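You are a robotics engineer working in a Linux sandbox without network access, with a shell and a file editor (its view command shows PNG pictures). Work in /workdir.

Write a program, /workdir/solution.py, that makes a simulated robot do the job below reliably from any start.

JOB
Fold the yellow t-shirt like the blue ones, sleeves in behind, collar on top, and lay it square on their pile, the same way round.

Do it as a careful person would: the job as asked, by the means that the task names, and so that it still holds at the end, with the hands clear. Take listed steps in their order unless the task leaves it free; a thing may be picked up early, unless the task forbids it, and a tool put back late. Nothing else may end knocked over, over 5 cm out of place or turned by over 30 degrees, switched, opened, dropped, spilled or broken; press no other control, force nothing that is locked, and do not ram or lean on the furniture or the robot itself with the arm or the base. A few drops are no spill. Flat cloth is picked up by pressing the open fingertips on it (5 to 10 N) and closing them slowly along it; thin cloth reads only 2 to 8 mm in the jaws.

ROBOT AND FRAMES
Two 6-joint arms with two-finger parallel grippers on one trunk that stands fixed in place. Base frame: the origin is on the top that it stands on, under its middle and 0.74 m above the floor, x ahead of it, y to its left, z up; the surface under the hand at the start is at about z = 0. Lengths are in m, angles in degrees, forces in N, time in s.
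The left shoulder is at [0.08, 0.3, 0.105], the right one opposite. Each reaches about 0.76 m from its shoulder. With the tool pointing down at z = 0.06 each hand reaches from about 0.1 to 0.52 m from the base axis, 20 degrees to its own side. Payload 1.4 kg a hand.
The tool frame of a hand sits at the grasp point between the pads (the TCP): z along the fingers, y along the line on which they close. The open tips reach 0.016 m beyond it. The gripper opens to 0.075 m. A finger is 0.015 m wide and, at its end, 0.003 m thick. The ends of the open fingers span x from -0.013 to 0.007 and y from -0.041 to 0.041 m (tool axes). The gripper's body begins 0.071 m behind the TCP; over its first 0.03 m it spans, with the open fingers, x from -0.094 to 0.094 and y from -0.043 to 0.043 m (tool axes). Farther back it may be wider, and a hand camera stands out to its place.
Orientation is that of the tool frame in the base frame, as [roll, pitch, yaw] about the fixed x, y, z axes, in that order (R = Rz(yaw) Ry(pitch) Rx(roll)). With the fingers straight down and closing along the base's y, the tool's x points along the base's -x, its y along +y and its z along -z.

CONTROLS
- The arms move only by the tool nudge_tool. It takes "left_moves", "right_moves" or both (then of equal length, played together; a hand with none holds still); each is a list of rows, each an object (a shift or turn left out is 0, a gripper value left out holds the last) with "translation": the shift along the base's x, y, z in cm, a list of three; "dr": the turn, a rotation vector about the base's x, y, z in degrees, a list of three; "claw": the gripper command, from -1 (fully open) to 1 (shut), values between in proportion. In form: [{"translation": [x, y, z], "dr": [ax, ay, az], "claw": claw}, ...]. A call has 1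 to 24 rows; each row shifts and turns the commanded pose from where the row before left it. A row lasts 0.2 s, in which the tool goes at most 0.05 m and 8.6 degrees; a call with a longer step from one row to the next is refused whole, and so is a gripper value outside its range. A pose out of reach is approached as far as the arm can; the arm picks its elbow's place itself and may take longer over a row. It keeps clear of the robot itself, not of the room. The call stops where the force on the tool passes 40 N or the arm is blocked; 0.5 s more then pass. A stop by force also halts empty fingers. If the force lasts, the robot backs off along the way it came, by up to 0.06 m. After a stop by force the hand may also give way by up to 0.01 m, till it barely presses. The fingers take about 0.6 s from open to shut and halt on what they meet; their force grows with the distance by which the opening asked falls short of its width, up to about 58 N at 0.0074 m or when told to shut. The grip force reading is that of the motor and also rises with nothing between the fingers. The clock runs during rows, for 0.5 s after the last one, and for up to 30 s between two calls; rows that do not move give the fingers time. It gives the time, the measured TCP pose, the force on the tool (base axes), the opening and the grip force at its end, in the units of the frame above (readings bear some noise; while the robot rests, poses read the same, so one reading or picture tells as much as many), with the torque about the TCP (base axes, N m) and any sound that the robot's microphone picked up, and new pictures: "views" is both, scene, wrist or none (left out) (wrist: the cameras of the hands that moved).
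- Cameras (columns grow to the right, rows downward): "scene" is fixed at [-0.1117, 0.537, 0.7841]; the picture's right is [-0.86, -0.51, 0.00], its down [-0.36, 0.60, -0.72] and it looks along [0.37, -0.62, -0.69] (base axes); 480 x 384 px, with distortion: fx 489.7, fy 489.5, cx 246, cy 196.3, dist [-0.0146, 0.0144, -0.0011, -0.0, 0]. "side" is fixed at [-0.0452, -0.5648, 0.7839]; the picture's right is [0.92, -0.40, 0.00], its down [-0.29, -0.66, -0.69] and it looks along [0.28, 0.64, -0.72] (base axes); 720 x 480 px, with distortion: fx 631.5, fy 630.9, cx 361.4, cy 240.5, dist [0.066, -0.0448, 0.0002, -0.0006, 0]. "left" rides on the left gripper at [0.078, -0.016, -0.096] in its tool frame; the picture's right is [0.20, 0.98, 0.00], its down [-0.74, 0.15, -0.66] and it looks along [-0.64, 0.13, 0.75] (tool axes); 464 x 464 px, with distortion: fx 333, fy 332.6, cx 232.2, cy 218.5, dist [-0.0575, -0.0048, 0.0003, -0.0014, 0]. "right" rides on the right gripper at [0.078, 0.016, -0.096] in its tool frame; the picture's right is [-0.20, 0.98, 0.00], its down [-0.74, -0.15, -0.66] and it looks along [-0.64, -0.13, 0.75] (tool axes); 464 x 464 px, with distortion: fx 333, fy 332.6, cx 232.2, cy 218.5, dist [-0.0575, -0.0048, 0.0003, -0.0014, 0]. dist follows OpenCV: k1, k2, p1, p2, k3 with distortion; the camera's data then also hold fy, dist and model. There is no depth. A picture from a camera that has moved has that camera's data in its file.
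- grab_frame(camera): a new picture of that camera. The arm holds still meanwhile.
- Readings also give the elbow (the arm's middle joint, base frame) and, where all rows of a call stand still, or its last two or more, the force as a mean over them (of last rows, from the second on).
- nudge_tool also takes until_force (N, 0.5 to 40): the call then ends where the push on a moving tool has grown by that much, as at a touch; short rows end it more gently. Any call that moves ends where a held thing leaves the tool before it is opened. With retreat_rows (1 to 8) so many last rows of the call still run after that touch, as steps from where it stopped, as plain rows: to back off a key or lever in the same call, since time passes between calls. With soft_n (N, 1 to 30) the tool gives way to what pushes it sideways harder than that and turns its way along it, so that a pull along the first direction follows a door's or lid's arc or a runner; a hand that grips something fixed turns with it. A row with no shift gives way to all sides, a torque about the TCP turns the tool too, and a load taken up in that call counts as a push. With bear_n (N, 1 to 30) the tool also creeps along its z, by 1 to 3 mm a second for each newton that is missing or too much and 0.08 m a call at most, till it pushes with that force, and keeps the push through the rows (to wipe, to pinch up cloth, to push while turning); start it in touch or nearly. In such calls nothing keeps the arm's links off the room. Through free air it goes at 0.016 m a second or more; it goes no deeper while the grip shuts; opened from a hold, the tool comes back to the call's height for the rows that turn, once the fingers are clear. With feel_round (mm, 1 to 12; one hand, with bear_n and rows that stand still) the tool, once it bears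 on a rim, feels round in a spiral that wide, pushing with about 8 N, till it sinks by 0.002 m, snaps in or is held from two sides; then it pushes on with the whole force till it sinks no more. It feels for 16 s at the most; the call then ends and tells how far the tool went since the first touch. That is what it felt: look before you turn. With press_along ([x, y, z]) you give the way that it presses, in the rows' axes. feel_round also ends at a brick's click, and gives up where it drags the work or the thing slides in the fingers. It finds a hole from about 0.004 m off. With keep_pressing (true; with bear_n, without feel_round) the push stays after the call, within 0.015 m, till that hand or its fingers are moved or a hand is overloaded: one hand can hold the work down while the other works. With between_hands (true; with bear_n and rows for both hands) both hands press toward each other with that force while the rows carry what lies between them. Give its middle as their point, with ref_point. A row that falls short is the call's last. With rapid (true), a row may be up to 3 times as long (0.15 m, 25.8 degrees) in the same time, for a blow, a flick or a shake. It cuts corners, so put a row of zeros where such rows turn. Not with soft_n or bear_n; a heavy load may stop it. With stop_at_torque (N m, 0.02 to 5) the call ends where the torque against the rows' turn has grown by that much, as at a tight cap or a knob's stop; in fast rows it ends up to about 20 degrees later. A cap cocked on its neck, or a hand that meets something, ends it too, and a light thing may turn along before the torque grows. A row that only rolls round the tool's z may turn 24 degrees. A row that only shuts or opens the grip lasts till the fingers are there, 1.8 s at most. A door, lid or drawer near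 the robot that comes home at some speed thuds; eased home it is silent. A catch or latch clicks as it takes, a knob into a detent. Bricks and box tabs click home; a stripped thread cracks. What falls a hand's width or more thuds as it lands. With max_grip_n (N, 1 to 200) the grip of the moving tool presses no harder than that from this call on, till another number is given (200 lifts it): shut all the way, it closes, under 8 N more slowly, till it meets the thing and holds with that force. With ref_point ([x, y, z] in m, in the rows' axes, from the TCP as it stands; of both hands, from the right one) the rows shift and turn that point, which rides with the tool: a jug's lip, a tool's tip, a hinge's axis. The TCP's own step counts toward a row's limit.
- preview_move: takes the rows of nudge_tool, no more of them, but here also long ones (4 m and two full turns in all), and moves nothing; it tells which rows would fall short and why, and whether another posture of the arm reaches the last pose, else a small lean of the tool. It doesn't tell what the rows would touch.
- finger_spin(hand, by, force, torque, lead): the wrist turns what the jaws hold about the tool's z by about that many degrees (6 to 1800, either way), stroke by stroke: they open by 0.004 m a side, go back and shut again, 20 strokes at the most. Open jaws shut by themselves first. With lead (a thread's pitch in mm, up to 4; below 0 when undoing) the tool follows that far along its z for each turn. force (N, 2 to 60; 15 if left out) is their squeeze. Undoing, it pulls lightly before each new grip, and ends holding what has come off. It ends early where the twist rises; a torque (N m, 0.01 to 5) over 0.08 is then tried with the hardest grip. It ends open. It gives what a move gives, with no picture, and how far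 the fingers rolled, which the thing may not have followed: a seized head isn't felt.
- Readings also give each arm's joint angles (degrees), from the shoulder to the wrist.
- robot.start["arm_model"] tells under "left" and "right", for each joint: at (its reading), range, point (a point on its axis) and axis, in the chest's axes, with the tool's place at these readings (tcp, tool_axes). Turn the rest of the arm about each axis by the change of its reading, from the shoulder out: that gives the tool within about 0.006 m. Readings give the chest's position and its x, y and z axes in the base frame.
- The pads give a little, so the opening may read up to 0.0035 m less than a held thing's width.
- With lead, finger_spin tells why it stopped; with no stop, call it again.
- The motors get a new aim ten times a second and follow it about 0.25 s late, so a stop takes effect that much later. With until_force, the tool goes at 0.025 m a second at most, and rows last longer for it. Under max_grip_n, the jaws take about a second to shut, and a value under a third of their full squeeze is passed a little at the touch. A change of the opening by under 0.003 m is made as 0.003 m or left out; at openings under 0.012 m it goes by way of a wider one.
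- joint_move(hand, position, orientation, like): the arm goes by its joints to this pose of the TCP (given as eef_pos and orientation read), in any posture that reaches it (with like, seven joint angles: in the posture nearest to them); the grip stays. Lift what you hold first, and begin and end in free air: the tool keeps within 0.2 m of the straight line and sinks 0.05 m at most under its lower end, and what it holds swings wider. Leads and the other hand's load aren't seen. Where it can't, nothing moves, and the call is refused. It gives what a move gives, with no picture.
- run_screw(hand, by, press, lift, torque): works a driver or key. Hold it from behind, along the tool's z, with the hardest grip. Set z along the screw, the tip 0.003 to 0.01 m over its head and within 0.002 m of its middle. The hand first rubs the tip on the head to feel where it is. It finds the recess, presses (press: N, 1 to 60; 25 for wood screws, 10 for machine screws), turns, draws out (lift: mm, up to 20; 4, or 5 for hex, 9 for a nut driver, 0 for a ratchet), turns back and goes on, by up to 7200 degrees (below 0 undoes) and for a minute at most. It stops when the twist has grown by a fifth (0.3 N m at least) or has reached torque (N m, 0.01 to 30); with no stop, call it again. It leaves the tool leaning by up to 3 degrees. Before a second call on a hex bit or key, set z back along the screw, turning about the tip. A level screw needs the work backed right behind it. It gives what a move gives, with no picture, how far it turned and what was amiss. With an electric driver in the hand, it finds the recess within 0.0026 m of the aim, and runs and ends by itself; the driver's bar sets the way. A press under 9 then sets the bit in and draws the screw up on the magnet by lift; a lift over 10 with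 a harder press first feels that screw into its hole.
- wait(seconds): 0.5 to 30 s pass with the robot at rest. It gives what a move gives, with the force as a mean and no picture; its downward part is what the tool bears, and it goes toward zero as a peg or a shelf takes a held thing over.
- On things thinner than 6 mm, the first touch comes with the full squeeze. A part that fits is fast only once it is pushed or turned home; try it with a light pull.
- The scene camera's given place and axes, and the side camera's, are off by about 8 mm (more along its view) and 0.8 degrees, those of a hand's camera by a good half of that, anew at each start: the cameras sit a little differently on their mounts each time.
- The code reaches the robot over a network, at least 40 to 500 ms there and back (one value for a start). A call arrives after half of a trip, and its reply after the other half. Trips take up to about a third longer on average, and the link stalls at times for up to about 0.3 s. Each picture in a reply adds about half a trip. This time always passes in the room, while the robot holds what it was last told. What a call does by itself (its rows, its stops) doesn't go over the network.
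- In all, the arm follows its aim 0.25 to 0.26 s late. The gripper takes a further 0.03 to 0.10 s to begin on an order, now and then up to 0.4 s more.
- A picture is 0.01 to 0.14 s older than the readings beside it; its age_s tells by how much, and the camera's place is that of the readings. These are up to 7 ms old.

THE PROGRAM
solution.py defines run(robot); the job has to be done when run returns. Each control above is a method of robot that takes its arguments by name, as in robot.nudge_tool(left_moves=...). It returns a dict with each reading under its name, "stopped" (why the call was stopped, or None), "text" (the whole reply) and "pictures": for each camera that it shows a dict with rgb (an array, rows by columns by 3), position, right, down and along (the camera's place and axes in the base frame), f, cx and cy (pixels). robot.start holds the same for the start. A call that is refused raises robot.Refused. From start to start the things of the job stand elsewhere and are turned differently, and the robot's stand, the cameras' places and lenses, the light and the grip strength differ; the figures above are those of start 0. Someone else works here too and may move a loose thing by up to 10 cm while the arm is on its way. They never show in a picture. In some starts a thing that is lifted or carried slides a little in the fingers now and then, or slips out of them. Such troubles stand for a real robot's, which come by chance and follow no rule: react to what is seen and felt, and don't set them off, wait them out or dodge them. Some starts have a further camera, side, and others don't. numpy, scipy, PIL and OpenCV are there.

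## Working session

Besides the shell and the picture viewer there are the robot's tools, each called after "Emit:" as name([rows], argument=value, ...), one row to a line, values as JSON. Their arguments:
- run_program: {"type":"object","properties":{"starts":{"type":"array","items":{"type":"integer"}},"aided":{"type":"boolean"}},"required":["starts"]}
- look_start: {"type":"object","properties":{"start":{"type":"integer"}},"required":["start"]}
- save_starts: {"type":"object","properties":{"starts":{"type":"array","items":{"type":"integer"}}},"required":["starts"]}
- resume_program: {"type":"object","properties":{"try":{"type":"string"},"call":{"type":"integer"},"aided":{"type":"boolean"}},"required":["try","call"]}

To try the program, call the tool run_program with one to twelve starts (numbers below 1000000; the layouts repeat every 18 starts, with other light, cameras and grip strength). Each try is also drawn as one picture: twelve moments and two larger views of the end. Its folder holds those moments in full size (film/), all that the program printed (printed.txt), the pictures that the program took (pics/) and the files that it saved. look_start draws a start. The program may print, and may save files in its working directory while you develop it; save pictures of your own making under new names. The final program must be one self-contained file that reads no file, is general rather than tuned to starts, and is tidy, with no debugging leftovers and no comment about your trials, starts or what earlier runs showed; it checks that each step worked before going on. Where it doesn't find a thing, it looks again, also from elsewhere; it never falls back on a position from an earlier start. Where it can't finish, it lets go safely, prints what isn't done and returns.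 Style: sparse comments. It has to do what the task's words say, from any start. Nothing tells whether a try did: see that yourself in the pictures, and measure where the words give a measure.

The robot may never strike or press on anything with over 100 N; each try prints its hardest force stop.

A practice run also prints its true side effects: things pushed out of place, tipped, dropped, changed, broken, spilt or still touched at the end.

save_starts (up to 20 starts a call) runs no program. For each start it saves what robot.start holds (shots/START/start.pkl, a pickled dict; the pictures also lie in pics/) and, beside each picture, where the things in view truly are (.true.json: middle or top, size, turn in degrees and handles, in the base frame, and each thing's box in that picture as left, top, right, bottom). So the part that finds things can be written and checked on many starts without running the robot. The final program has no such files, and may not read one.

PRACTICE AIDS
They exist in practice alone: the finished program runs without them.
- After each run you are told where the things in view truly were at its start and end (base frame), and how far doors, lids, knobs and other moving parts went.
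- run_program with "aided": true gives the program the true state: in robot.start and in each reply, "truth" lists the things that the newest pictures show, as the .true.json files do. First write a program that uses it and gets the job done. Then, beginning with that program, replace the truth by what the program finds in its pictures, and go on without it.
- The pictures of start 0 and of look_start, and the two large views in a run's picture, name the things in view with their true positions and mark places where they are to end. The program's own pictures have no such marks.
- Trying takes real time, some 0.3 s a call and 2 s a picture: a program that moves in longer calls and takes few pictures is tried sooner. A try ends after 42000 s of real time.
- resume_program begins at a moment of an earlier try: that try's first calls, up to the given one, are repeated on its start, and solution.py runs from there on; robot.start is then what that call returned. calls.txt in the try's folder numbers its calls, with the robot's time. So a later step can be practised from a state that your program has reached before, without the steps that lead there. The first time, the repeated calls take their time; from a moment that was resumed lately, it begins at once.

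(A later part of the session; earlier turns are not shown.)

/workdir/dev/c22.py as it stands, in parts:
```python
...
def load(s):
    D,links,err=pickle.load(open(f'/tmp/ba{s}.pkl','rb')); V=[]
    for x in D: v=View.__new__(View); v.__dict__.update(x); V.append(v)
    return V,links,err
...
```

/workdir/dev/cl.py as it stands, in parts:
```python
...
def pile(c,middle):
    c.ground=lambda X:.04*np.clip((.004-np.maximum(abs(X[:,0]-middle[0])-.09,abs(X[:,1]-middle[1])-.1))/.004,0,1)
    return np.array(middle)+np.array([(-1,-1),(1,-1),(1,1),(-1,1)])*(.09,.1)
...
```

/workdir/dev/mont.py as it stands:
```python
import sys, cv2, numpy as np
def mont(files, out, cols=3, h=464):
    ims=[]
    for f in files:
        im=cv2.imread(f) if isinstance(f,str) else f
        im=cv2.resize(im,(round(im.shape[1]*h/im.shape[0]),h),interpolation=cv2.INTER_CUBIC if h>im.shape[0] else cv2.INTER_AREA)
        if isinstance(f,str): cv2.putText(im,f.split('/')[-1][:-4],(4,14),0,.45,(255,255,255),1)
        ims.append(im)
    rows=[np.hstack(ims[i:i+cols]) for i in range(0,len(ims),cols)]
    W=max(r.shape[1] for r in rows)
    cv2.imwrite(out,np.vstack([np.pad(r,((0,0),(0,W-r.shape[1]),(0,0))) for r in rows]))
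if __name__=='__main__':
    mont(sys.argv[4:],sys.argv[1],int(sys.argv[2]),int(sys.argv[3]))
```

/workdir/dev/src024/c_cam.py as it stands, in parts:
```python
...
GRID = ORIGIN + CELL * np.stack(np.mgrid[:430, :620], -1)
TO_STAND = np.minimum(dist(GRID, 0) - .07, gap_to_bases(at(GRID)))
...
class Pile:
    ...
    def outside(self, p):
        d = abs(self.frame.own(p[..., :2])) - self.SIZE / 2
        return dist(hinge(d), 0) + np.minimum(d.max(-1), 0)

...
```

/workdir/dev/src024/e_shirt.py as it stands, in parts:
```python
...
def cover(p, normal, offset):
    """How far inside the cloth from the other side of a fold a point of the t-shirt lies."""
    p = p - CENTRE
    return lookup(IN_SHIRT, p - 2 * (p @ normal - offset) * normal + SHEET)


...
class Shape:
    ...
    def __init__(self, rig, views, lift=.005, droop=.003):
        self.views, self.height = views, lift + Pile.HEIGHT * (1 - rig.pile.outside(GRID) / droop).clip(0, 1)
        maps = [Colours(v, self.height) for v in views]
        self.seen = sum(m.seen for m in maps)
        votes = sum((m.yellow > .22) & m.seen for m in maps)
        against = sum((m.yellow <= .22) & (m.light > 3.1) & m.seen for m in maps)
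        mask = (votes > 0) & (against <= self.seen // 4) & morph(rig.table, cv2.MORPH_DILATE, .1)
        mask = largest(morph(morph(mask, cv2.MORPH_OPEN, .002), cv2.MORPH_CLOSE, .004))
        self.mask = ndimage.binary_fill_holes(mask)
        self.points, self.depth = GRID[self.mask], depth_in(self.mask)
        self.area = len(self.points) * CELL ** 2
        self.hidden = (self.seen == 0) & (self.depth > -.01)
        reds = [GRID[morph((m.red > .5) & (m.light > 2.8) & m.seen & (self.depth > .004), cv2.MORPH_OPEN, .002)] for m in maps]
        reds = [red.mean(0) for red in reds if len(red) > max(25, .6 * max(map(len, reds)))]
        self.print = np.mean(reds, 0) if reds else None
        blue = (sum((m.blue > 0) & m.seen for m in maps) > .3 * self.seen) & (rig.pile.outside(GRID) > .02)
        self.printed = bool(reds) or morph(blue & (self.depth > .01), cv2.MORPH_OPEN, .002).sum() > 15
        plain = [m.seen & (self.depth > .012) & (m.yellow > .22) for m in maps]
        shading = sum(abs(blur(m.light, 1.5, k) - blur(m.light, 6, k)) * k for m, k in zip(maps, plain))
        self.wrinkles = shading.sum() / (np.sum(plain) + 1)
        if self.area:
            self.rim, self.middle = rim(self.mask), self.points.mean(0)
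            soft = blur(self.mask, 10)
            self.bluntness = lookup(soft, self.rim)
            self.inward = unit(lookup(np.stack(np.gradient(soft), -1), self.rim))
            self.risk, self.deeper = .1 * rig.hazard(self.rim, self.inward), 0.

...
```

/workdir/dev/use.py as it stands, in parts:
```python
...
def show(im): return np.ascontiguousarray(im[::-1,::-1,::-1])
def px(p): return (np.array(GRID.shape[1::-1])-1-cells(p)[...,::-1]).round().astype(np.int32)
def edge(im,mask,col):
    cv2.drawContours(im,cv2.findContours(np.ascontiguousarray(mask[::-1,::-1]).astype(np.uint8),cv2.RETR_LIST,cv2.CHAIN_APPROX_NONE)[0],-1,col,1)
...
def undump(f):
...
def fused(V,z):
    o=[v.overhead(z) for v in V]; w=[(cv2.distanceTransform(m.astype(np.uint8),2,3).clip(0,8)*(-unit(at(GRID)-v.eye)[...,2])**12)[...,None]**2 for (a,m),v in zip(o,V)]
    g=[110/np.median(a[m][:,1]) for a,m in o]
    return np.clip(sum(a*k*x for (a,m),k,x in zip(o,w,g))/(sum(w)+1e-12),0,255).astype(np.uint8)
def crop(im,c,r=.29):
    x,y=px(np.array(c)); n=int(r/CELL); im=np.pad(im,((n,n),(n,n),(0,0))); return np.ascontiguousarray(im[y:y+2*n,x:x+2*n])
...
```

Emit:
run_program(starts=[324,326,329,335,336,337,342,344,345,350,357,359], aided=true)

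```text
start 324: the program ran to its end; ended at 732 s after 139 calls; force stops 0; side effects: none; picture: runs/024_start324/film.png
truly, at the start (base frame, m): yellow t-shirt middle [0.173, -0.074, 0.028], its own corners (two of the hem, then the upper outer ends) [[0.151, -0.011, 0.002], [0.215, -0.03, 0.002], [0.258, -0.069, 0.001], [0.149, -0.095, 0.001]], the middle of its top edge [0.242, -0.097, 0.02], 23% lying open; folded blue t-shirt middle [0.388, 0.016, 0.03], turned -156.0 degrees; folded blue t-shirt middle [0.398, 0.014, 0.01], turned -159.0 degrees
truly, at the end (base frame, m): yellow t-shirt middle [0.333, 0.042, 0.02], its own corners (two of the hem, then the upper outer ends) [[0.431, -0.162, 0.003], [0.546, 0.068, 0.011], [0.369, 0.267, 0.011], [0.167, -0.115, 0.001]], the middle of its top edge [0.197, 0.109, 0.002], 83% lying open; folded blue t-shirt middle [0.388, 0.016, 0.03], turned -156.0 degrees; folded blue t-shirt middle [0.398, 0.014, 0.01], turned -159.0 degrees
time

start 326: the program ran to its end; ended at 871 s after 184 calls; force stops 0; side effects: none; picture: runs/024_start326/film.png
truly, at the start (base frame, m): yellow t-shirt middle [0.267, -0.117, 0.028], its own corners (two of the hem, then the upper outer ends) [[0.219, -0.07, 0.002], [0.285, -0.06, 0.002], [0.341, -0.076, 0.001], [0.253, -0.146, 0.001]], the middle of its top edge [0.339, -0.109, 0.02], 23% lying open; folded blue t-shirt middle [0.451, 0.012, 0.03], turned 173.0 degrees; folded blue t-shirt middle [0.456, 0.007, 0.01], turned 171.0 degrees
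truly, at the end (base frame, m): yellow t-shirt middle [0.314, -0.201, 0.005], its own corners (two of the hem, then the upper outer ends) [[0.105, -0.089, 0.002], [0.343, 0.012, 0.029], [0.551, -0.188, 0.009], [0.173, -0.376, 0.013]], the middle of its top edge [0.394, -0.356, 0.002], 94% lying open; folded blue t-shirt middle [0.452, 0.013, 0.03], turned 173.0 degrees; folded blue t-shirt middle [0.456, 0.007, 0.01], turned 171.0 degrees
time

start 329: the program ran to its end; ended at 621 s after 117 calls; force stops 0; side effects: none; picture: runs/024_start329/film.png
truly, at the start (base frame, m): yellow t-shirt middle [0.206, -0.076, 0.028], its own corners (two of the hem, then the upper outer ends) [[0.243, -0.02, 0.002], [0.265, -0.083, 0.002], [0.26, -0.14, 0.001], [0.174, -0.068, 0.001]], the middle of its top edge [0.227, -0.145, 0.02], 23% lying open; folded blue t-shirt middle [0.46, -0.148, 0.03], turned 143.0 degrees; folded blue t-shirt middle [0.463, -0.158, 0.01], turned 140.0 degrees
truly, at the end (base frame, m): yellow t-shirt middle [0.458, -0.143, 0.055], its own corners (two of the hem, then the upper outer ends) [[0.44, -0.237, 0.05], [0.407, -0.177, 0.054], [0.46, -0.206, 0.062], [0.448, -0.154, 0.046]], the middle of its top edge [0.402, -0.226, 0.042], 27% lying open; folded blue t-shirt middle [0.46, -0.148, 0.03], turned 143.0 degrees; folded blue t-shirt middle [0.463, -0.158, 0.01], turned 140.0 degrees
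neat at 14
done

start 335: the program ran to its end; ended at 832 s after 161 calls; force stops 0; side effects: none; picture: runs/024_start335/film.png
truly, at the start (base frame, m): yellow t-shirt middle [0.131, -0.071, 0.028], its own corners (two of the hem, then the upper outer ends) [[0.112, -0.007, 0.002], [0.175, -0.03, 0.002], [0.215, -0.071, 0.001], [0.105, -0.09, 0.001]], the middle of its top edge [0.198, -0.098, 0.02], 23% lying open; folded blue t-shirt middle [0.433, -0.113, 0.03], turned -178.0 degrees; folded blue t-shirt middle [0.438, -0.119, 0.01], turned 179.0 degrees
truly, at the end (base frame, m): yellow t-shirt middle [0.434, -0.124, 0.054], its own corners (two of the hem, then the upper outer ends) [[0.509, -0.21, 0.045], [0.389, -0.192, 0.051], [0.458, -0.179, 0.063], [0.451, -0.134, 0.046]], the middle of its top edge [0.399, -0.215, 0.042], 29% lying open
time

start 336: the program ran to its end; ended at 824 s after 170 calls; force stops 1, the hardest at 40 N; side effects: none; picture: runs/024_start336/film.png
truly, at the start (base frame, m): yellow t-shirt middle [0.138, -0.062, 0.028], its own corners (two of the hem, then the upper outer ends) [[0.113, 0.001, 0.002], [0.178, -0.016, 0.002], [0.222, -0.053, 0.001], [0.114, -0.083, 0.001]], the middle of its top edge [0.207, -0.082, 0.02], 23% lying open; folded blue t-shirt middle [0.429, 0.096, 0.03], turned 162.0 degrees; folded blue t-shirt middle [0.431, 0.093, 0.01], turned 159.0 degrees
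truly, at the end (base frame, m): yellow t-shirt middle [0.449, 0.038, 0.031], its own corners (two of the hem, then the upper outer ends) [[0.352, 0.068, 0.057], [0.53, 0.231, 0.002], [0.327, 0.133, 0.001], [0.525, -0.182, 0.006]], the middle of its top edge [0.38, -0.069, 0.01], 52% lying open; folded blue t-shirt middle [0.432, 0.101, 0.03], turned 162.0 degrees; folded blue t-shirt middle [0.431, 0.093, 0.01], turned 159.0 degrees
time

start 337: the program ran to its end; ended at 839 s after 175 calls; force stops 0; side effects: none; picture: runs/024_start337/film.png
truly, at the start (base frame, m): yellow t-shirt middle [0.279, -0.036, 0.028], its own corners (two of the hem, then the upper outer ends) [[0.221, -0.069, 0.002], [0.229, -0.003, 0.002], [0.259, 0.046, 0.001], [0.304, -0.057, 0.001]], the middle of its top edge [0.29, 0.036, 0.02], 23% lying open; folded blue t-shirt middle [0.319, 0.223, 0.03], turned -88.0 degrees; folded blue t-shirt middle [0.325, 0.228, 0.01], turned -91.0 degrees; green napkin middle [0.441, -0.426, 0.019], its own corners [[0.454, -0.422, 0.001], [0.481, -0.54, 0.026], [0.506, -0.47, 0.032], [0.342, -0.342, 0.001]], 24% lying open; napkin holder middle [0.27, -0.7, 0.009], turned -90.0 degrees
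truly, at the end (base frame, m): yellow t-shirt middle [0.327, 0.005, 0.007], its own corners (two of the hem, then the upper outer ends) [[0.541, 0.057, 0.002], [0.489, -0.112, 0.017], [0.248, 0.059, 0.015], [0.301, 0.178, 0.051]], the middle of its top edge [0.154, 0.022, 0.002], 70% lying open; folded blue t-shirt middle [0.309, 0.236, 0.03], turned -86.0 degrees; folded blue t-shirt middle [0.32, 0.234, 0.01], turned -90.0 degrees
time

start 342: the program ran to its end; ended at 765 s after 147 calls; force stops 0; side effects: none; picture: runs/024_start342/film.png
truly, at the start (base frame, m): yellow t-shirt middle [0.173, -0.074, 0.028], its own corners (two of the hem, then the upper outer ends) [[0.151, -0.011, 0.002], [0.215, -0.03, 0.002], [0.258, -0.069, 0.001], [0.149, -0.095, 0.001]], the middle of its top edge [0.242, -0.097, 0.02], 23% lying open; folded blue t-shirt middle [0.388, 0.016, 0.03], turned -156.0 degrees; folded blue t-shirt middle [0.398, 0.014, 0.01], turned -159.0 degrees
truly, at the end (base frame, m): yellow t-shirt middle [0.355, 0.065, 0.018], its own corners (two of the hem, then the upper outer ends) [[0.389, -0.157, 0.002], [0.151, -0.045, 0.005], [0.211, 0.25, 0.009], [0.578, 0.039, 0.009]], the middle of its top edge [0.433, 0.214, 0.002], 91% lying open; folded blue t-shirt middle [0.389, 0.015, 0.03], turned -156.0 degrees; folded blue t-shirt middle [0.398, 0.014, 0.01], turned -159.0 degrees
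time

start 344: the program ran to its end; ended at 845 s after 173 calls; force stops 0; side effects: none; picture: runs/024_start344/film.png
truly, at the start (base frame, m): yellow t-shirt middle [0.267, -0.117, 0.028], its own corners (two of the hem, then the upper outer ends) [[0.219, -0.07, 0.002], [0.285, -0.06, 0.002], [0.341, -0.076, 0.001], [0.253, -0.146, 0.001]], the middle of its top edge [0.339, -0.109, 0.02], 23% lying open; folded blue t-shirt middle [0.451, 0.012, 0.03], turned 173.0 degrees; folded blue t-shirt middle [0.456, 0.007, 0.01], turned 171.0 degrees
truly, at the end (base frame, m): yellow t-shirt middle [0.251, -0.101, 0.013], its own corners (two of the hem, then the upper outer ends) [[0.21, 0.09, 0.003], [0.177, 0.057, 0.011], [0.22, -0.194, 0.001], [0.206, -0.076, 0.001]], the middle of its top edge [0.245, -0.251, 0.002], 37% lying open; folded blue t-shirt middle [0.462, 0.021, 0.03], turned 173.0 degrees; folded blue t-shirt middle [0.456, 0.007, 0.01], turned 171.0 degrees
time

start 345: the program ran to its end; ended at 828 s after 169 calls; force stops 0; side effects: none; picture: runs/024_start345/film.png
truly, at the start (base frame, m): yellow t-shirt middle [0.187, -0.018, 0.028], its own corners (two of the hem, then the upper outer ends) [[0.179, 0.048, 0.002], [0.237, 0.015, 0.002], [0.27, -0.032, 0.001], [0.158, -0.033, 0.001]], the middle of its top edge [0.249, -0.056, 0.02], 23% lying open; folded blue t-shirt middle [0.472, -0.034, 0.01], turned 125.0 degrees; folded blue t-shirt middle [0.473, -0.028, 0.03], turned 128.0 degrees
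truly, at the end (base frame, m): yellow t-shirt middle [0.448, -0.004, 0.027], its own corners (two of the hem, then the upper outer ends) [[0.273, 0.123, 0.011], [0.295, -0.148, 0.003], [0.522, -0.208, 0.006], [0.552, 0.199, 0.013]], the middle of its top edge [0.453, 0.005, 0.047], 68% lying open
time

start 350: the program ran to its end; ended at 619 s after 126 calls; force stops 0; side effects: none; picture: runs/024_start350/film.png
truly, at the start (base frame, m): yellow t-shirt middle [0.214, -0.042, 0.028], its own corners (two of the hem, then the upper outer ends) [[0.181, 0.017, 0.002], [0.247, 0.008, 0.002], [0.296, -0.023, 0.001], [0.193, -0.066, 0.001]], the middle of its top edge [0.285, -0.054, 0.02], 23% lying open; folded blue t-shirt middle [0.494, 0.023, 0.03], turned 162.0 degrees; folded blue t-shirt middle [0.496, 0.019, 0.01], turned 159.0 degrees
truly, at the end (base frame, m): yellow t-shirt middle [0.502, 0.021, 0.054], its own corners (two of the hem, then the upper outer ends) [[0.533, -0.047, 0.048], [0.442, -0.024, 0.043], [0.492, -0.041, 0.042], [0.462, -0.042, 0.045]], the middle of its top edge [0.467, -0.07, 0.037], 30% lying open; folded blue t-shirt middle [0.503, 0.025, 0.03], turned 162.0 degrees; folded blue t-shirt middle [0.5, 0.019, 0.01], turned 159.0 degrees
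neat at 15
done

start 357: the program ran to its end; ended at 506 s after 103 calls; force stops 0; side effects: none; picture: runs/024_start357/film.png
truly, at the start (base frame, m): yellow t-shirt middle [0.275, -0.087, 0.028], its own corners (two of the hem, then the upper outer ends) [[0.237, -0.031, 0.002], [0.304, -0.034, 0.002], [0.355, -0.06, 0.001], [0.256, -0.113, 0.001]], the middle of its top edge [0.347, -0.092, 0.02], 23% lying open; folded blue t-shirt middle [0.497, 0.088, 0.03], turned -143.0 degrees; folded blue t-shirt middle [0.499, 0.089, 0.01], turned -146.0 degrees
truly, at the end (base frame, m): yellow t-shirt middle [0.5, 0.077, 0.056], its own corners (two of the hem, then the upper outer ends) [[0.572, 0.045, 0.052], [0.509, 0.01, 0.052], [0.566, 0.066, 0.063], [0.502, 0.087, 0.048]], the middle of its top edge [0.557, 0.004, 0.032], 27% lying open; folded blue t-shirt middle [0.497, 0.088, 0.03], turned -143.0 degrees; folded blue t-shirt middle [0.499, 0.089, 0.01], turned -146.0 degrees
neat at 11
done

start 359: the program ran to its end; ended at 610 s after 124 calls; force stops 1, the hardest at 40 N; side effects: none; picture: runs/024_start359/film.png
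truly, at the start (base frame, m): yellow t-shirt middle [0.223, 0.044, 0.028], its own corners (two of the hem, then the upper outer ends) [[0.194, 0.105, 0.002], [0.26, 0.091, 0.002], [0.306, 0.057, 0.001], [0.2, 0.021, 0.001]], the middle of its top edge [0.293, 0.027, 0.02], 23% lying open; folded blue t-shirt middle [0.483, 0.136, 0.03], turned 175.0 degrees; folded blue t-shirt middle [0.487, 0.131, 0.01], turned 172.0 degrees
truly, at the end (base frame, m): yellow t-shirt middle [0.483, 0.127, 0.057], its own corners (two of the hem, then the upper outer ends) [[0.558, 0.051, 0.038], [0.41, 0.101, 0.055], [0.43, 0.104, 0.042], [0.477, 0.091, 0.052]], the middle of its top edge [0.49, 0.032, 0.036], 28% lying open; folded blue t-shirt middle [0.483, 0.136, 0.03], turned 174.0 degrees
neat at 16
done
```

```bash
cd /workdir; cat dev/ops.py; python3 dev/ops.py 024 324 326 329 335 336 337 342 344 345 350 357 359
```

```text
import sys,re
run=sys.argv[1]
for s in sys.argv[2:]:
    L=open(f'/workdir/runs/{run}_start{s}/log.txt').read().split('NOTE ')[1:]; out=[]
    for b in L:
        o=[b.split()[0]+':']
        for l in b.split('\n'):
            w=l.replace('[',' ').replace(']',' ').split()
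            if not w: continue
            if w[0]=='LIE': o.append('a%s r%s%s'%(w[2][2:],w[10][:3],{'-1':'','0':'?','1':'^'}[w[-1]]))
            elif w[0]=='BOX': o.append('B%s'%w[-1])
            elif w[0]=='PACKET': o.append('P%s/%s r%s%s'%(w[3][2:],w[4][2:],w[w.index('rough')+1],' mis'+w[w.index('mis')+1] if 'mis' in w else ''))
            elif w[0] in('SIDE','PULL','PAIR','TIPS','MIDDLE','TOW','HALF','CARRY','MISSED','LOST') and 'BY' not in w or l.startswith('FOLD SIDE'):
                t=w[0]+({'hem':'h','cuf':'s'}[l.split("('")[1][:3]] if w[0]=='PULL' else '')
                if o[-1]!=t: o.append(t)
            elif w[0]=='LAY' and float(w[2])>0: o[-1]+='2'
            elif w[0]=='BY' and 'CARRY' in ' '.join(o): o.append(w[1])
            elif w[0]=='FOLDING': o.append('fc%.0f/%.0f'%(float(w[2]),float(w[3])))
            elif w[0]=='UNTIDY': o.append('X' if 'practice' not in l else '')
            elif l.startswith('ON PILE'): o.append('NEAT')
        n=sum(l.endswith('NO') for l in b.split('\n'))
        out.append(' '.join(o)+(' no%d'%n if n else ''))
    print('==',s,'L%d'%(int(s)%18),' |'.join(out))
== 324 L0 0: a026 r10.? |1: a046 r7.9? TIPS2 |2: a063 r6.1? SIDE PAIR2 |3: a052 r7.3? |4: a051 r7.4? TIPS2 |5: a067 r6.8? SIDE |6: a093 r3.3 SIDE |7: a099 r2.1 SIDE PAIR2 |8: a099 r2.1^ SIDE PAIR2 |9: a098 r2.2^ SIDE PAIR2 |10: a086 r3.9^ SIDE |11: a105 r1.5 |12: a045 r8.1? TIPS2 |13: a050 r7.6? |14: a061 r7.0? SIDE PAIR2 |15: a099 r2.1^ SIDE
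== 326 L2 0: a029 r9.9? |1: a050 r7.5? TIPS2 |2: a070 r5.5? SIDE |3: a064 r6.1? SIDE |4: a106 r1.6 PULLs |5: a107 r1.2 PULLs |6: a115 r0.6 fc116/96 FOLD |7: FOLD |8: FOLD |9: B0.45 TOW |10: B0.42 MISSED TOW |11: B0.37 HALF |12: B5.33 P148/168 r0.98 CARRY fold |13: P177/18 r1.64 mis1.64 X |14: a028 r10.? |15: a031 r9.7? TIPS |16: a044 r8.2? TIPS2 |17: a084 r5.5^ SIDE |18: a102 r2.1^ SIDE |19: a099 r2.1 PULLs |20: a111 r1.1 PULLh |21: a107 r1.2 PULLs |22: a102 r1.7 SIDE |23: a112 r1.0 fc118/137 FOLD
== 329 L5 0: a025 r10.? |1: a049 r7.6? TIPS |2: a051 r7.4? TIPS2 no1 |3: a051 r7.4? |4: a053 r7.1? TIPS |5: a055 r7.6? TIPS2 no1 |6: a086 r4.0^ SIDE |7: a113 r0.8 fc114/90 FOLD |8: FOLD |9: FOLD |10: B0.53 no2 |11: B0.61 TOW |12: B0.38 HALF |13: B5.20 P15/172 r0.90 CARRY fold |14: P161/185 r0.81 mis0.81 NEAT
== 335 L11 0: a027 r10.? |1: a047 r7.9? TIPS2 no1 |2: a073 r5.1? SIDE |3: a095 r3.1 PAIR2 |4: a093 r2.7? SIDE |5: a102 r1.7 PULLs |6: a110 r0.8 fc151/151 FOLD |7: FOLD |8: B0.72 no18 |9: B1.42 X |10: a046 r7.9? |11: a054 r7.1? TIPS2 |12: a075 r6.9? SIDE |13: a103 r2.3^ SIDE |14: a111 r0.9 fc169/127 FOLD |15: FOLD |16: FOLD |17: B0.76 TOW |18: B0.68 HALF |19: B4.93 P166/183 r0.56 CARRY fold |20: P186/184 r0.83 mis1.18 X |21: a036 r9.1^ MIDDLE
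== 336 L12 0: a026 r10.? |1: a047 r7.9? TIPS2 |2: a070 r5.3? SIDE PAIR |3: a048 r7.7? TIPS |4: a054 r7.7? TIPS2 |5: a079 r6.2? SIDE |6: a099 r2.2^ SIDE |7: a101 r2.1 PULLs |8: a095 r3.0 SIDE |9: a108 r1.6 PULLs |10: a098 r2.2 SIDE |11: a112 r1.0 fc80/80 FOLD |12: FOLD |13: B0.96 MISSED TOW |14: B1.01 X |15: a046 r8.0? |16: a037 r8.9? TIPS |17: a053 r7.4? TIPS2 |18: a046 r7.9? |19: a054 r7.1? TIPS2 |20: a064 r6.5? SIDE
== 337 L13 0: a029 r9.8? MISSED |1: a029 r9.8? |2: a044 r8.2? TIPS2 |3: a063 r7.2? SIDE |4: a112 r2.0 PULLh |5: a098 r2.2 PULLs PULLh |6: a110 r0.9 fc144/144 PULLh PULLs SIDE PAIR2 no5 |7: a096 r2.4^ SIDE no2 |8: a100 r2.1 SIDE |9: a111 r0.7 fc81/79 FOLD |10: FOLD |11: B1.81 X |12: a057 r6.8? PAIR2 |13: a042 r8.4? |14: a055 r7.0^ TIPS |15: a044 r8.2? TIPS2 |16: a055 r6.9? |17: a043 r8.3? TIPS2 |18: a085 r4.9? SIDE |19: a104 r1.5 PULLh |20: a109 r0.9 fc112/100 FOLD |21: FOLD |22: FOLD
== 342 L0 0: a027 r10.? |1: a049 r7.7? TIPS2 |2: a066 r6.6? SIDE PAIR2 |3: a097 r2.3^ SIDE PAIR2 |4: a092 r2.9 SIDE PAIR2 |5: a065 r5.9? SIDE |6: a099 r2.0^ SIDE |7: a107 r1.3 PULLh PULLs |8: a109 r0.9 fc247/221 FOLD |9: FOLD |10: FOLD |11: FOLD |12: B2.70 X |13: a060 r7.0? SIDE |14: a076 r6.7^ SIDE PAIR2 |15: a068 r5.9? PAIR2 |16: a085 r3.6^ SIDE |17: a108 r1.1 PULLh PULLs PULLh PULLs PULLh SIDE |18: a109 r0.9 fc152/152 FOLD
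== 344 L2 0: a028 r9.9? |1: a049 r7.9? TIPS2 |2: a067 r5.7? SIDE PAIR2 |3: a071 r6.0? SIDE |4: a082 r5.7^ SIDE |5: a097 r2.6 PULLh |6: a104 r1.5 PULLs |7: a103 r1.6 PULLs |8: a113 r1.0 fc147/186 FOLD |9: FOLD X |10: a081 r4.2? SIDE PAIR2 |11: a094 r2.6? SIDE |12: a111 r1.1 PULLs |13: a107 r1.8 PULLh |14: a100 r1.9 PULLs PULLh |15: a104 r1.5 PULLs |16: a097 r2.3 SIDE |17: a113 r0.8 fc112/161 FOLD |18: FOLD |19: FOLD |20: B0.63 TOW no1 |21: B1.04 X |22: a053 r7.4? |23: a043 r8.3? TIPS2
== 345 L3 0: a025 r10.? |1: a048 r7.9? TIPS |2: a049 r7.9? TIPS2 |3: a061 r6.3? SIDE |4: a107 r1.2 PULLs |5: a109 r0.9 fc84/84 FOLD |6: FOLD |7: B1.52 X |8: a055 r7.0? |9: a048 r7.8? TIPS2 |10: a071 r5.3? SIDE |11: a111 r0.9 fc58/58 FOLD |12: FOLD |13: B0.57 TOW |14: B0.73 MISSED HALF |15: B0.58 HALF |16: B5.22 P149/172 r0.97 CARRY collar MISSED |17: P145/173 r1.14 CARRY fold |18: P163/184 r1.44 mis1.44 X |19: a026 r10.? |20: a045 r8.1? TIPS |21: a038 r8.9? TIPS2 |22: a081 r4.2? SIDE
== 350 L8 0: a025 r10.? |1: a049 r7.9? TIPS |2: a052 r7.3? TIPS2 |3: a055 r7.6? |4: a047 r7.8? TIPS2 |5: a077 r4.5? SIDE |6: a106 r1.3 PULLs |7: a109 r1.0 PULLh |8: a103 r1.7 PULLs |9: a100 r1.9 SIDE |10: a115 r0.7 fc83/83 FOLD |11: FOLD |12: B0.58 TOW |13: B0.58 HALF |14: B4.89 P146/184 r1.08 CARRY fold |15: P179/192 r0.66 mis0.82 NEAT
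== 357 L15 0: a028 r10.? MISSED |1: a028 r9.9? |2: a047 r7.9? TIPS2 |3: a065 r6.1? SIDE |4: a084 r3.7? SIDE |5: a093 r2.7 PAIR2 |6: a102 r2.4? SIDE |7: a117 r0.7 fc97/97 FOLD |8: FOLD |9: B0.60 HALF no2 |10: B4.64 P143/194 r1.20 CARRY fold |11: P16/184 r0.76 mis0.76 NEAT
== 359 L17 0: a025 r10.? |1: a042 r8.4? TIPS |2: a042 r8.4? TIPS2 |3: a061 r7.0? PAIR2 |4: a097 r2.6? SIDE |5: a113 r0.7 fc79/79 FOLD MISSED |6: FOLD MISSED |7: FOLD MISSED |8: FOLD |9: FOLD |10: FOLD |11: B0.57 TOW |12: B0.59 TOW |13: B0.61 HALF |14: B4.97 P145/181 r1.12 CARRY fold MISSED |15: P145/182 r1.12 CARRY fold |16: P18/183 r0.87 mis0.98 NEAT
```

```bash
cd /workdir; for s in 326 329 335 336 337 342 344 345 350 357 359; do echo "== $s"; awk '/^NOTE/{n=$2} /^(SLIDE|BOX|FOLLOW|UNTIDY|COLLAR|PACKET|HALVING|MISSED|LOST|BY )/{ if ($1!="HALVING" && $1!="BY") print n": "$0}' runs/024_start$s/log.txt | sed 's/  */ /g; s/filled/f/; s/crooked/cr/; s/wrinkles/w/; s/the t-shirt //' | cut -c1-170; done; cat dev/c79.py
```

```text
== 326
7: FOLLOW [-0.013 -0.004] turn 0.01 misfit 0.26
7: SLIDE cost 87 limit 104 side 1 by -1 [-0.04 0.02] turn -0.08
8: FOLLOW [ 0. -0.] turn 0.00 misfit 0.25
9: FOLLOW [ 0.011 -0.003] turn 0.00 misfit 0.23
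9: BOX [0.142 0.371] f 1.00 jut 0.012 cr 0.009 w 58 rough 0.45
10: BOX [0.143 0.366] f 0.99 jut 0.011 cr 0.012 w 58 rough 0.42
10: MISSED
11: BOX [0.145 0.357] f 0.99 jut 0.012 cr 0.010 w 53 rough 0.37
12: BOX [0.148 0.168] f 1.00 jut 0.006 cr 0.004 w 84 rough 5.33
12: PACKET [ 0.281 -0.015] [0.148 0.168] turn -146 f 1.00 jut 0.006 cr 0.004 w 84 rough 0.98 print [-0.002 0.03 ]
12: COLLAR 0.0177 u 0.016
13: COLLAR 0.0200 u 0.014
13: PACKET [0.001 0.008] [0.177 0.18 ] turn 4 f 0.82 jut 0.009 cr 0.024 w 33 rough 1.64 mis 1.64 [0.41 0.46 0.34 1.64 0.64] print False
13: UNTIDY the folded t-shirt does not lie neatly on the pile
== 329
8: FOLLOW [-0.007 -0.004] turn 0.01 misfit 0.30
8: SLIDE cost 72 limit 90 side 1 by -1 [-0.08 0.04] turn 0.00
9: FOLLOW [-0.003 -0.005] turn -0.01 misfit 0.26
10: FOLLOW [ 0.014 -0.007] turn -0.00 misfit 0.17
10: BOX [0.14 0.375] f 1.00 jut 0.007 cr 0.007 w 51 rough 0.53
10: SLIDE cost 54 limit 74 side 0 by 1 [0.04 0. ] turn 0.08
11: BOX [0.138 0.37 ] f 1.00 jut 0.008 cr 0.007 w 46 rough 0.61
12: BOX [0.143 0.371] f 1.00 jut 0.009 cr 0.007 w 56 rough 0.38
13: BOX [0.15 0.172] f 1.00 jut 0.005 cr 0.006 w 87 rough 5.20
13: PACKET [0.242 0.108] [0.15 0.172] turn 6 f 1.00 jut 0.005 cr 0.004 w 87 rough 0.90 print [-0.004 0.029]
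13: COLLAR 0.0163 u 0.002
14: COLLAR 0.0191 u -0.008
14: PACKET [0.003 0.003] [0.161 0.185] turn -0 f 0.99 jut 0.012 cr 0.008 w 33 rough 0.81 mis 0.81 [0.36 0.05 0.34 0.81 0.49] print [0.004 0.036]
== 335
7: FOLLOW [ 0.007 -0.002] turn -0.00 misfit 0.42
8: FOLLOW [-0.008 -0.007] turn -0.00 misfit 0.36
8: BOX [0.135 0.375] f 0.99 jut 0.010 cr 0.015 w 92 rough 0.72
8: SLIDE cost 114 limit 250 side 0 by 1 [0.12 0.06] turn 0.00
9: BOX [0.119 0.362] f 0.98 jut 0.018 cr 0.016 w 108 rough 1.42
9: UNTIDY is not folded in half
15: FOLLOW [-0.007 -0.005] turn -0.01 misfit 0.17
15: SLIDE cost 81 limit 137 side 1 by -1 [-0.12 -0. ] turn 0.00
16: FOLLOW [0.008 0.002] turn -0.10 misfit 0.80
17: FOLLOW [ 0.012 -0.006] turn -0.04 misfit 0.26
17: BOX [0.155 0.37 ] f 0.99 jut 0.011 cr 0.021 w 69 rough 0.76
18: BOX [0.155 0.365] f 0.99 jut 0.010 cr 0.019 w 79 rough 0.68
19: BOX [0.166 0.183] f 0.98 jut 0.008 cr 0.015 w 73 rough 4.93
19: PACKET [ 0.28 -0.038] [0.166 0.183] turn -26 f 0.98 jut 0.008 cr 0.008 w 73 rough 0.56 print [-0.015 0.042]
19: COLLAR 0.0190 u -0.002
20: COLLAR 0.0178 u 0.024
20: PACKET [ 0.003 -0.001] [0.186 0.184] turn -11 f 0.94 jut 0.012 cr 0.039 w 45 rough 0.83 mis 1.18 [0.85 1.18 1.17 0.83 1.09] print [-0. 0.046]
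20: UNTIDY the folded t-shirt does not lie neatly on the pile
== 336
12: FOLLOW [ 0.009 -0.006] turn -0.00 misfit 0.44
13: FOLLOW [-0.009 0.006] turn -0.01 misfit 0.27
13: BOX [0.13 0.364] f 0.95 jut 0.010 cr 0.022 w 77 rough 0.96
13: MISSED
14: BOX [0.129 0.357] f 0.95 jut 0.011 cr 0.023 w 75 rough 1.01
14: UNTIDY is not folded in half
== 337
0: MISSED
10: FOLLOW [-0.005 -0.021] turn -0.09 misfit 0.31
11: FOLLOW [0.001 0.003] turn 0.01 misfit 0.14
11: BOX [0.163 0.369] f 0.93 jut 0.025 cr 0.051 w 99 rough 1.81
11: UNTIDY is not folded in half
21: FOLLOW [-0.008 -0. ] turn 0.01 misfit 0.51
21: SLIDE cost 65 limit 78 side 1 by -1 [-0.04 0.02] turn 0.08
22: FOLLOW [ 0.003 -0.002] turn 0.03 misfit 0.38
22: SLIDE cost 83 limit 250 side 1 by -1 [-0.04 0.02] turn 0.00
== 342
9: FOLLOW [-0.008 -0.001] turn 0.01 misfit 0.40
9: SLIDE cost 141 limit 250 side 1 by -1 [-0.04 0.02] turn -0.08
10: FOLLOW [ 0.011 -0.003] turn -0.06 misfit 0.80
10: SLIDE cost 151 limit 250 side 1 by -1 [-0.04 0.02] turn -0.08
11: FOLLOW [0.006 0. ] turn -0.09 misfit 0.53
12: FOLLOW [0.001 0.004] turn 0.01 misfit 0.25
12: BOX [0.202 0.356] f 0.81 jut 0.027 cr 0.076 w 92 rough 2.70
12: UNTIDY is not folded in half
== 344
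9: FOLLOW [ 0.008 -0.002] turn -0.03 misfit 0.36
9: SLIDE cost 122 limit 250 side -1 by 1 [0.12 0. ] turn 0.00
9: SLIDE cost 150 limit 250 side -1 by 1 [ 0.08 -0.04] turn 0.00
9: SLIDE cost 156 limit 250 side -1 by 1 [ 0.08 -0.04] turn -0.16
9: SLIDE cost 159 limit 250 side -1 by 1 [0.12 0. ] turn -0.24
9: SLIDE cost 164 limit 250 side -1 by 1 [ 0.16 -0. ] turn 0.00
9: UNTIDY a side is not folded in
18: FOLLOW [ 0.012 -0.006] turn 0.01 misfit 0.23
18: SLIDE cost 97 limit 146 side -1 by 1 [ 0.04 -0.02] turn 0.08
19: FOLLOW [-0.001 0.004] turn 0.04 misfit 0.53
20: FOLLOW [-0.011 -0.004] turn 0.01 misfit 0.31
20: BOX [0.14 0.374] f 0.99 jut 0.010 cr 0.018 w 41 rough 0.63
21: BOX [0.151 0.357] f 0.95 jut 0.012 cr 0.029 w 46 rough 1.04
21: UNTIDY is not folded in half
== 345
6: FOLLOW [ 0.011 -0.003] turn 0.00 misfit 0.26
7: FOLLOW [-0.002 0.001] turn 0.00 misfit 0.26
7: BOX [0.165 0.361] f 0.91 jut 0.025 cr 0.043 w 85 rough 1.52
7: UNTIDY is not folded in half
12: FOLLOW [ 0.009 -0.005] turn 0.00 misfit 0.30
13: FOLLOW [-0.008 0.002] turn 0.01 misfit 0.31
13: BOX [0.139 0.371] f 0.98 jut 0.013 cr 0.012 w 66 rough 0.57
14: BOX [0.135 0.367] f 0.99 jut 0.012 cr 0.012 w 54 rough 0.73
14: MISSED
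15: BOX [0.139 0.358] f 0.99 jut 0.011 cr 0.012 w 58 rough 0.58
16: BOX [0.149 0.172] f 1.00 jut 0.007 cr 0.011 w 57 rough 5.22
16: PACKET [0.25 0.202] [0.149 0.172] turn -86 f 1.00 jut 0.007 cr 0.008 w 57 rough 0.97 print [-0.007 0.026]
16: COLLAR 0.0178 u -0.012
16: MISSED
17: PACKET [0.255 0.198] [0.145 0.173] turn -81 f 1.00 jut 0.011 cr 0.006 w 47 rough 1.14 print [-0.005 0.023]
17: COLLAR 0.0199 u -0.006
18: COLLAR 0.0200 u 0.010
18: PACKET [-0.002 0.012] [0.163 0.184] turn 0 f 0.84 jut 0.010 cr 0.013 w 34 rough 1.44 mis 1.44 [0.65 0. 0.28 1.44 0.45] print False
18: UNTIDY the folded t-shirt does not lie neatly on the pile
== 350
11: FOLLOW [ 0.012 -0.006] turn -0.01 misfit 0.16
12: FOLLOW [-0.008 -0.005] turn 0.03 misfit 0.22
12: BOX [0.139 0.371] f 1.00 jut 0.009 cr 0.010 w 42 rough 0.58
13: BOX [0.139 0.365] f 1.00 jut 0.009 cr 0.008 w 46 rough 0.58
14: BOX [0.146 0.184] f 0.97 jut 0.005 cr 0.013 w 62 rough 4.89
14: PACKET [0.319 0.063] [0.146 0.184] turn -136 f 0.97 jut 0.005 cr 0.007 w 62 rough 1.08 print [0.009 0.054]
14: COLLAR 0.0128 u -0.012
15: COLLAR 0.0192 u 0.002
15: PACKET [-0.005 0.005] [0.179 0.192] turn -8 f 0.95 jut 0.010 cr 0.027 w 26 rough 0.66 mis 0.82 [0.67 0.82 0.53 0.66 0.47] print [0.01 0.053]
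== 357
0: MISSED
8: FOLLOW [-0.014 -0.005] turn 0.01 misfit 0.30
9: FOLLOW [ 0.003 -0.003] turn -0.00 misfit 0.32
9: BOX [0.138 0.379] f 1.00 jut 0.010 cr 0.014 w 53 rough 0.60
10: BOX [0.143 0.194] f 0.98 jut 0.013 cr 0.016 w 29 rough 4.64
10: PACKET [0.284 0.031] [0.143 0.194] turn -32 f 0.98 jut 0.013 cr 0.006 w 29 rough 1.20 print [-0.006 0.055]
10: COLLAR 0.0190 u -0.002
11: COLLAR 0.0175 u 0.000
11: PACKET [-0. 0.009] [0.16 0.184] turn 2 f 0.96 jut 0.011 cr 0.013 w 25 rough 0.76 mis 0.76 [0.47 0.15 0.66 0.76 0.74] print [-0.001 0.051]
== 359
5: MISSED
6: FOLLOW [-0.007 -0.002] turn 0.03 misfit 0.27
6: MISSED
7: FOLLOW [-0.008 -0.008] turn 0.00 misfit 0.42
7: MISSED
8: FOLLOW [-0.005 -0.003] turn 0.03 misfit 0.24
9: FOLLOW [-0.004 -0.001] turn 0.01 misfit 0.27
9: SLIDE cost 106 limit 109 side 1 by -1 [-0.08 -0.04] turn -0.16
10: FOLLOW [-0.002 0.003] turn 0.03 misfit 0.50
11: FOLLOW [ 0.011 -0.011] turn -0.01 misfit 0.43
11: BOX [0.139 0.374] f 0.99 jut 0.015 cr 0.014 w 70 rough 0.57
12: BOX [0.139 0.365] f 0.99 jut 0.008 cr 0.014 w 54 rough 0.59
13: BOX [0.138 0.356] f 0.99 jut 0.009 cr 0.009 w 51 rough 0.61
14: BOX [0.145 0.181] f 0.99 jut 0.005 cr 0.008 w 33 rough 4.97
14: PACKET [0.204 0.23 ] [0.145 0.181] turn 39 f 0.99 jut 0.005 cr 0.008 w 33 rough 1.12 print [-0.012 0.042]
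14: COLLAR 0.0110 u -0.016
14: MISSED
15: PACKET [0.205 0.23 ] [0.145 0.182] turn 40 f 0.99 jut 0.005 cr 0.008 w 33 rough 1.12 print [-0.016 0.043]
15: COLLAR 0.0110 u -0.016
16: COLLAR 0.0200 u -0.010
16: PACKET [-0.014 0.012] [0.18 0.183] turn -4 f 0.93 jut 0.013 cr 0.036 w 27 rough 0.87 mis 0.98 [0.98 0.46 0.8 0.87 0.45] print [0.003 0.034]
"""table views of steps with the next op's grasps"""
exec(open('/workdir/dev/use.py').read())
run=sys.argv[1]; H=int(sys.argv[2]); ims=[]
for a in sys.argv[3:]:
    s,r=a.split(':'); r=[int(x) for x in r.split('_')]
    for n in range(r[0],r[-1]+1):
        rig,V,d=undump(f'/workdir/runs/{run}_start{s}/step{n}.pkl'); im=show(fused(V,rig.ground(GRID)+.005))
        edge(im,TO_STAND<0,(0,0,0)); edge(im,rig.pile.outside(GRID)<0,(255,200,0))
        for p in d['released']: cv2.circle(im,tuple(px(np.array(p)).tolist()),4,(0,0,255),-1)
        f=f'/workdir/runs/{run}_start{s}/step{n+1}.pkl'
        if os.path.exists(f):
            for g in (pickle.load(open(f,'rb'))['grasps'] or {}).values(): cv2.arrowedLine(im,tuple(px(g[0]).tolist()),tuple(px(g[0]+.04*g[1]).tolist()),(255,0,0),3)
        x0,y0=px(np.array([.62,.46])); x1,y1=px(np.array([.0,-.46])); im=im[y0:y1,x0:x1].copy(); cv2.putText(im,'%s.%d'%(s,n),(3,24),0,.9,(255,255,255),2); ims.append(im)
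mont(ims,'/workdir/v/a.png',int(os.environ.get('C',5)),H)
```

```bash
cd /workdir; export OMP_NUM_THREADS=1; cat > dev/c85.py <<'E'
"""zoomed views of the cloth at steps"""
exec(open('/workdir/dev/use.py').read())
run=sys.argv[1]; H=int(sys.argv[2]); ims=[]; R=float(os.environ.get('R',.26))
for a in sys.argv[3:]:
    s,r=a.split(':'); r=[int(x) for x in r.split('_')]
    for n in range(r[0],r[-1]+1):
        rig,V,d=undump(f'/workdir/runs/{run}_start{s}/step{n}.pkl'); im=show(fused(V,.01+.04*(1-rig.pile.outside(GRID)/float(os.environ.get('DROOP',.003))).clip(0,1)))
        edge(im,TO_STAND<0,(0,0,0)); edge(im,rig.pile.outside(GRID)<0,(255,200,0))
        f=f'/workdir/runs/{run}_start{s}/step{n+1}.pkl'
        if os.path.exists(f):
            for g in (pickle.load(open(f,'rb'))['grasps'] or {}).values(): cv2.arrowedLine(im,tuple(px(g[0]-.03*g[1]).tolist()),tuple(px(g[0]).tolist()),(255,0,0),1,tipLength=.3)
        im=cv2.resize(crop(im,d['centre'],R),(H,H),interpolation=cv2.INTER_CUBIC); cv2.putText(im,'%s.%d'%(s,n),(3,16),0,.55,(255,255,255),2); ims.append(im)
mont(ims,'/workdir/v/a.png',int(os.environ.get('C',6)),H)
E
C=7 python3 dev/c85.py 024 230 335:6_9 337:9_11 345:5_7 336:11_14 342:8_12 344:8_9 344:17_21 337:21_22
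```

```text
(no output)
```

View /workdir/v/a.png

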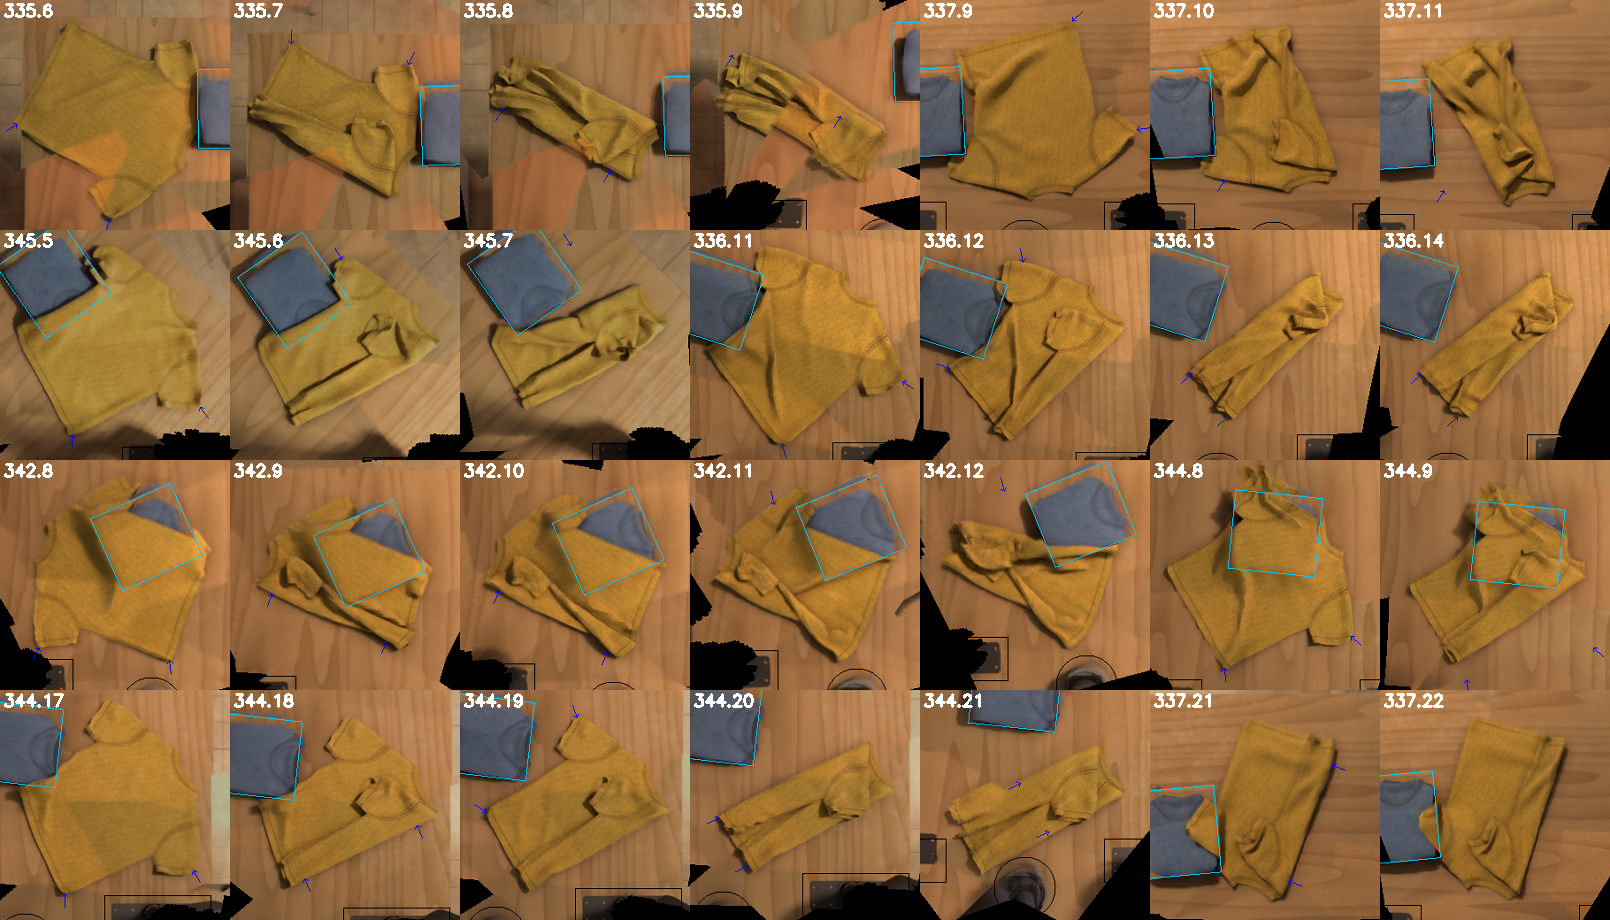

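```bash
cd /workdir; export OMP_NUM_THREADS=1; DROOP=.066 R=.15 C=6 python3 dev/c85.py 024 265 326:11_13 329:12_14 335:18_20 345:16_18 350:13_15 357:9_11 359:13_14 359:16; cat dev/c77.py | head -30
```

```text
"""landings: own measures against the truth"""
exec(open('/workdir/dev/use.py').read())
for run in sys.argv[1:]:
  for d in sorted(glob.glob(f'/workdir/runs/{run}_start*/')):
    L=open(d+'log.txt').read().split('NOTE ')[1:]
    for n,b in enumerate(L):
        l=[x for x in b.split('\n') if x.startswith('PACKET') and ' mis ' in x]
        if not l: continue
        e=pickle.load(open(d+f'step{n}.pkl','rb')); t=e['truth']; B=sorted([x for x in e['all'] or [] if 'blue' in x['name']],key=lambda x:-x['centre'][2])
        how=[x.split()[1] for x in L[n-1].split('\n') if x.startswith('BY')]
        B=B or [true_pile(int(d.split('start')[1][:-1])%18)]
        P=upright(np.array(B[0]['centre'][:2]),heading(np.radians(B[0]['yaw']+90)))
        if not t: print(d,n,'no truth'); continue
        c=np.array([P.own(np.array(p[:2])) for p in t['corners']]); w=l[0].replace('[',' ').replace(']',' ').split()
        print(d[14:-1].replace('_start','.'),n,(how or ['fold'])[-1][:4],'OK' if 'ON PILE' in b else '--','own',*w[3:5],'t',w[6],'f',w[8],'j',w[10],'w',w[14],'r',w[16],'m',w[18],'| box',c.min(0),c.max(0),'neck',P.own(np.array(t['neck'][:2])),'nz %.3f top %.3f'%(t['neck'][2],t['top_z']),t['lies_open'])
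print(t)
```

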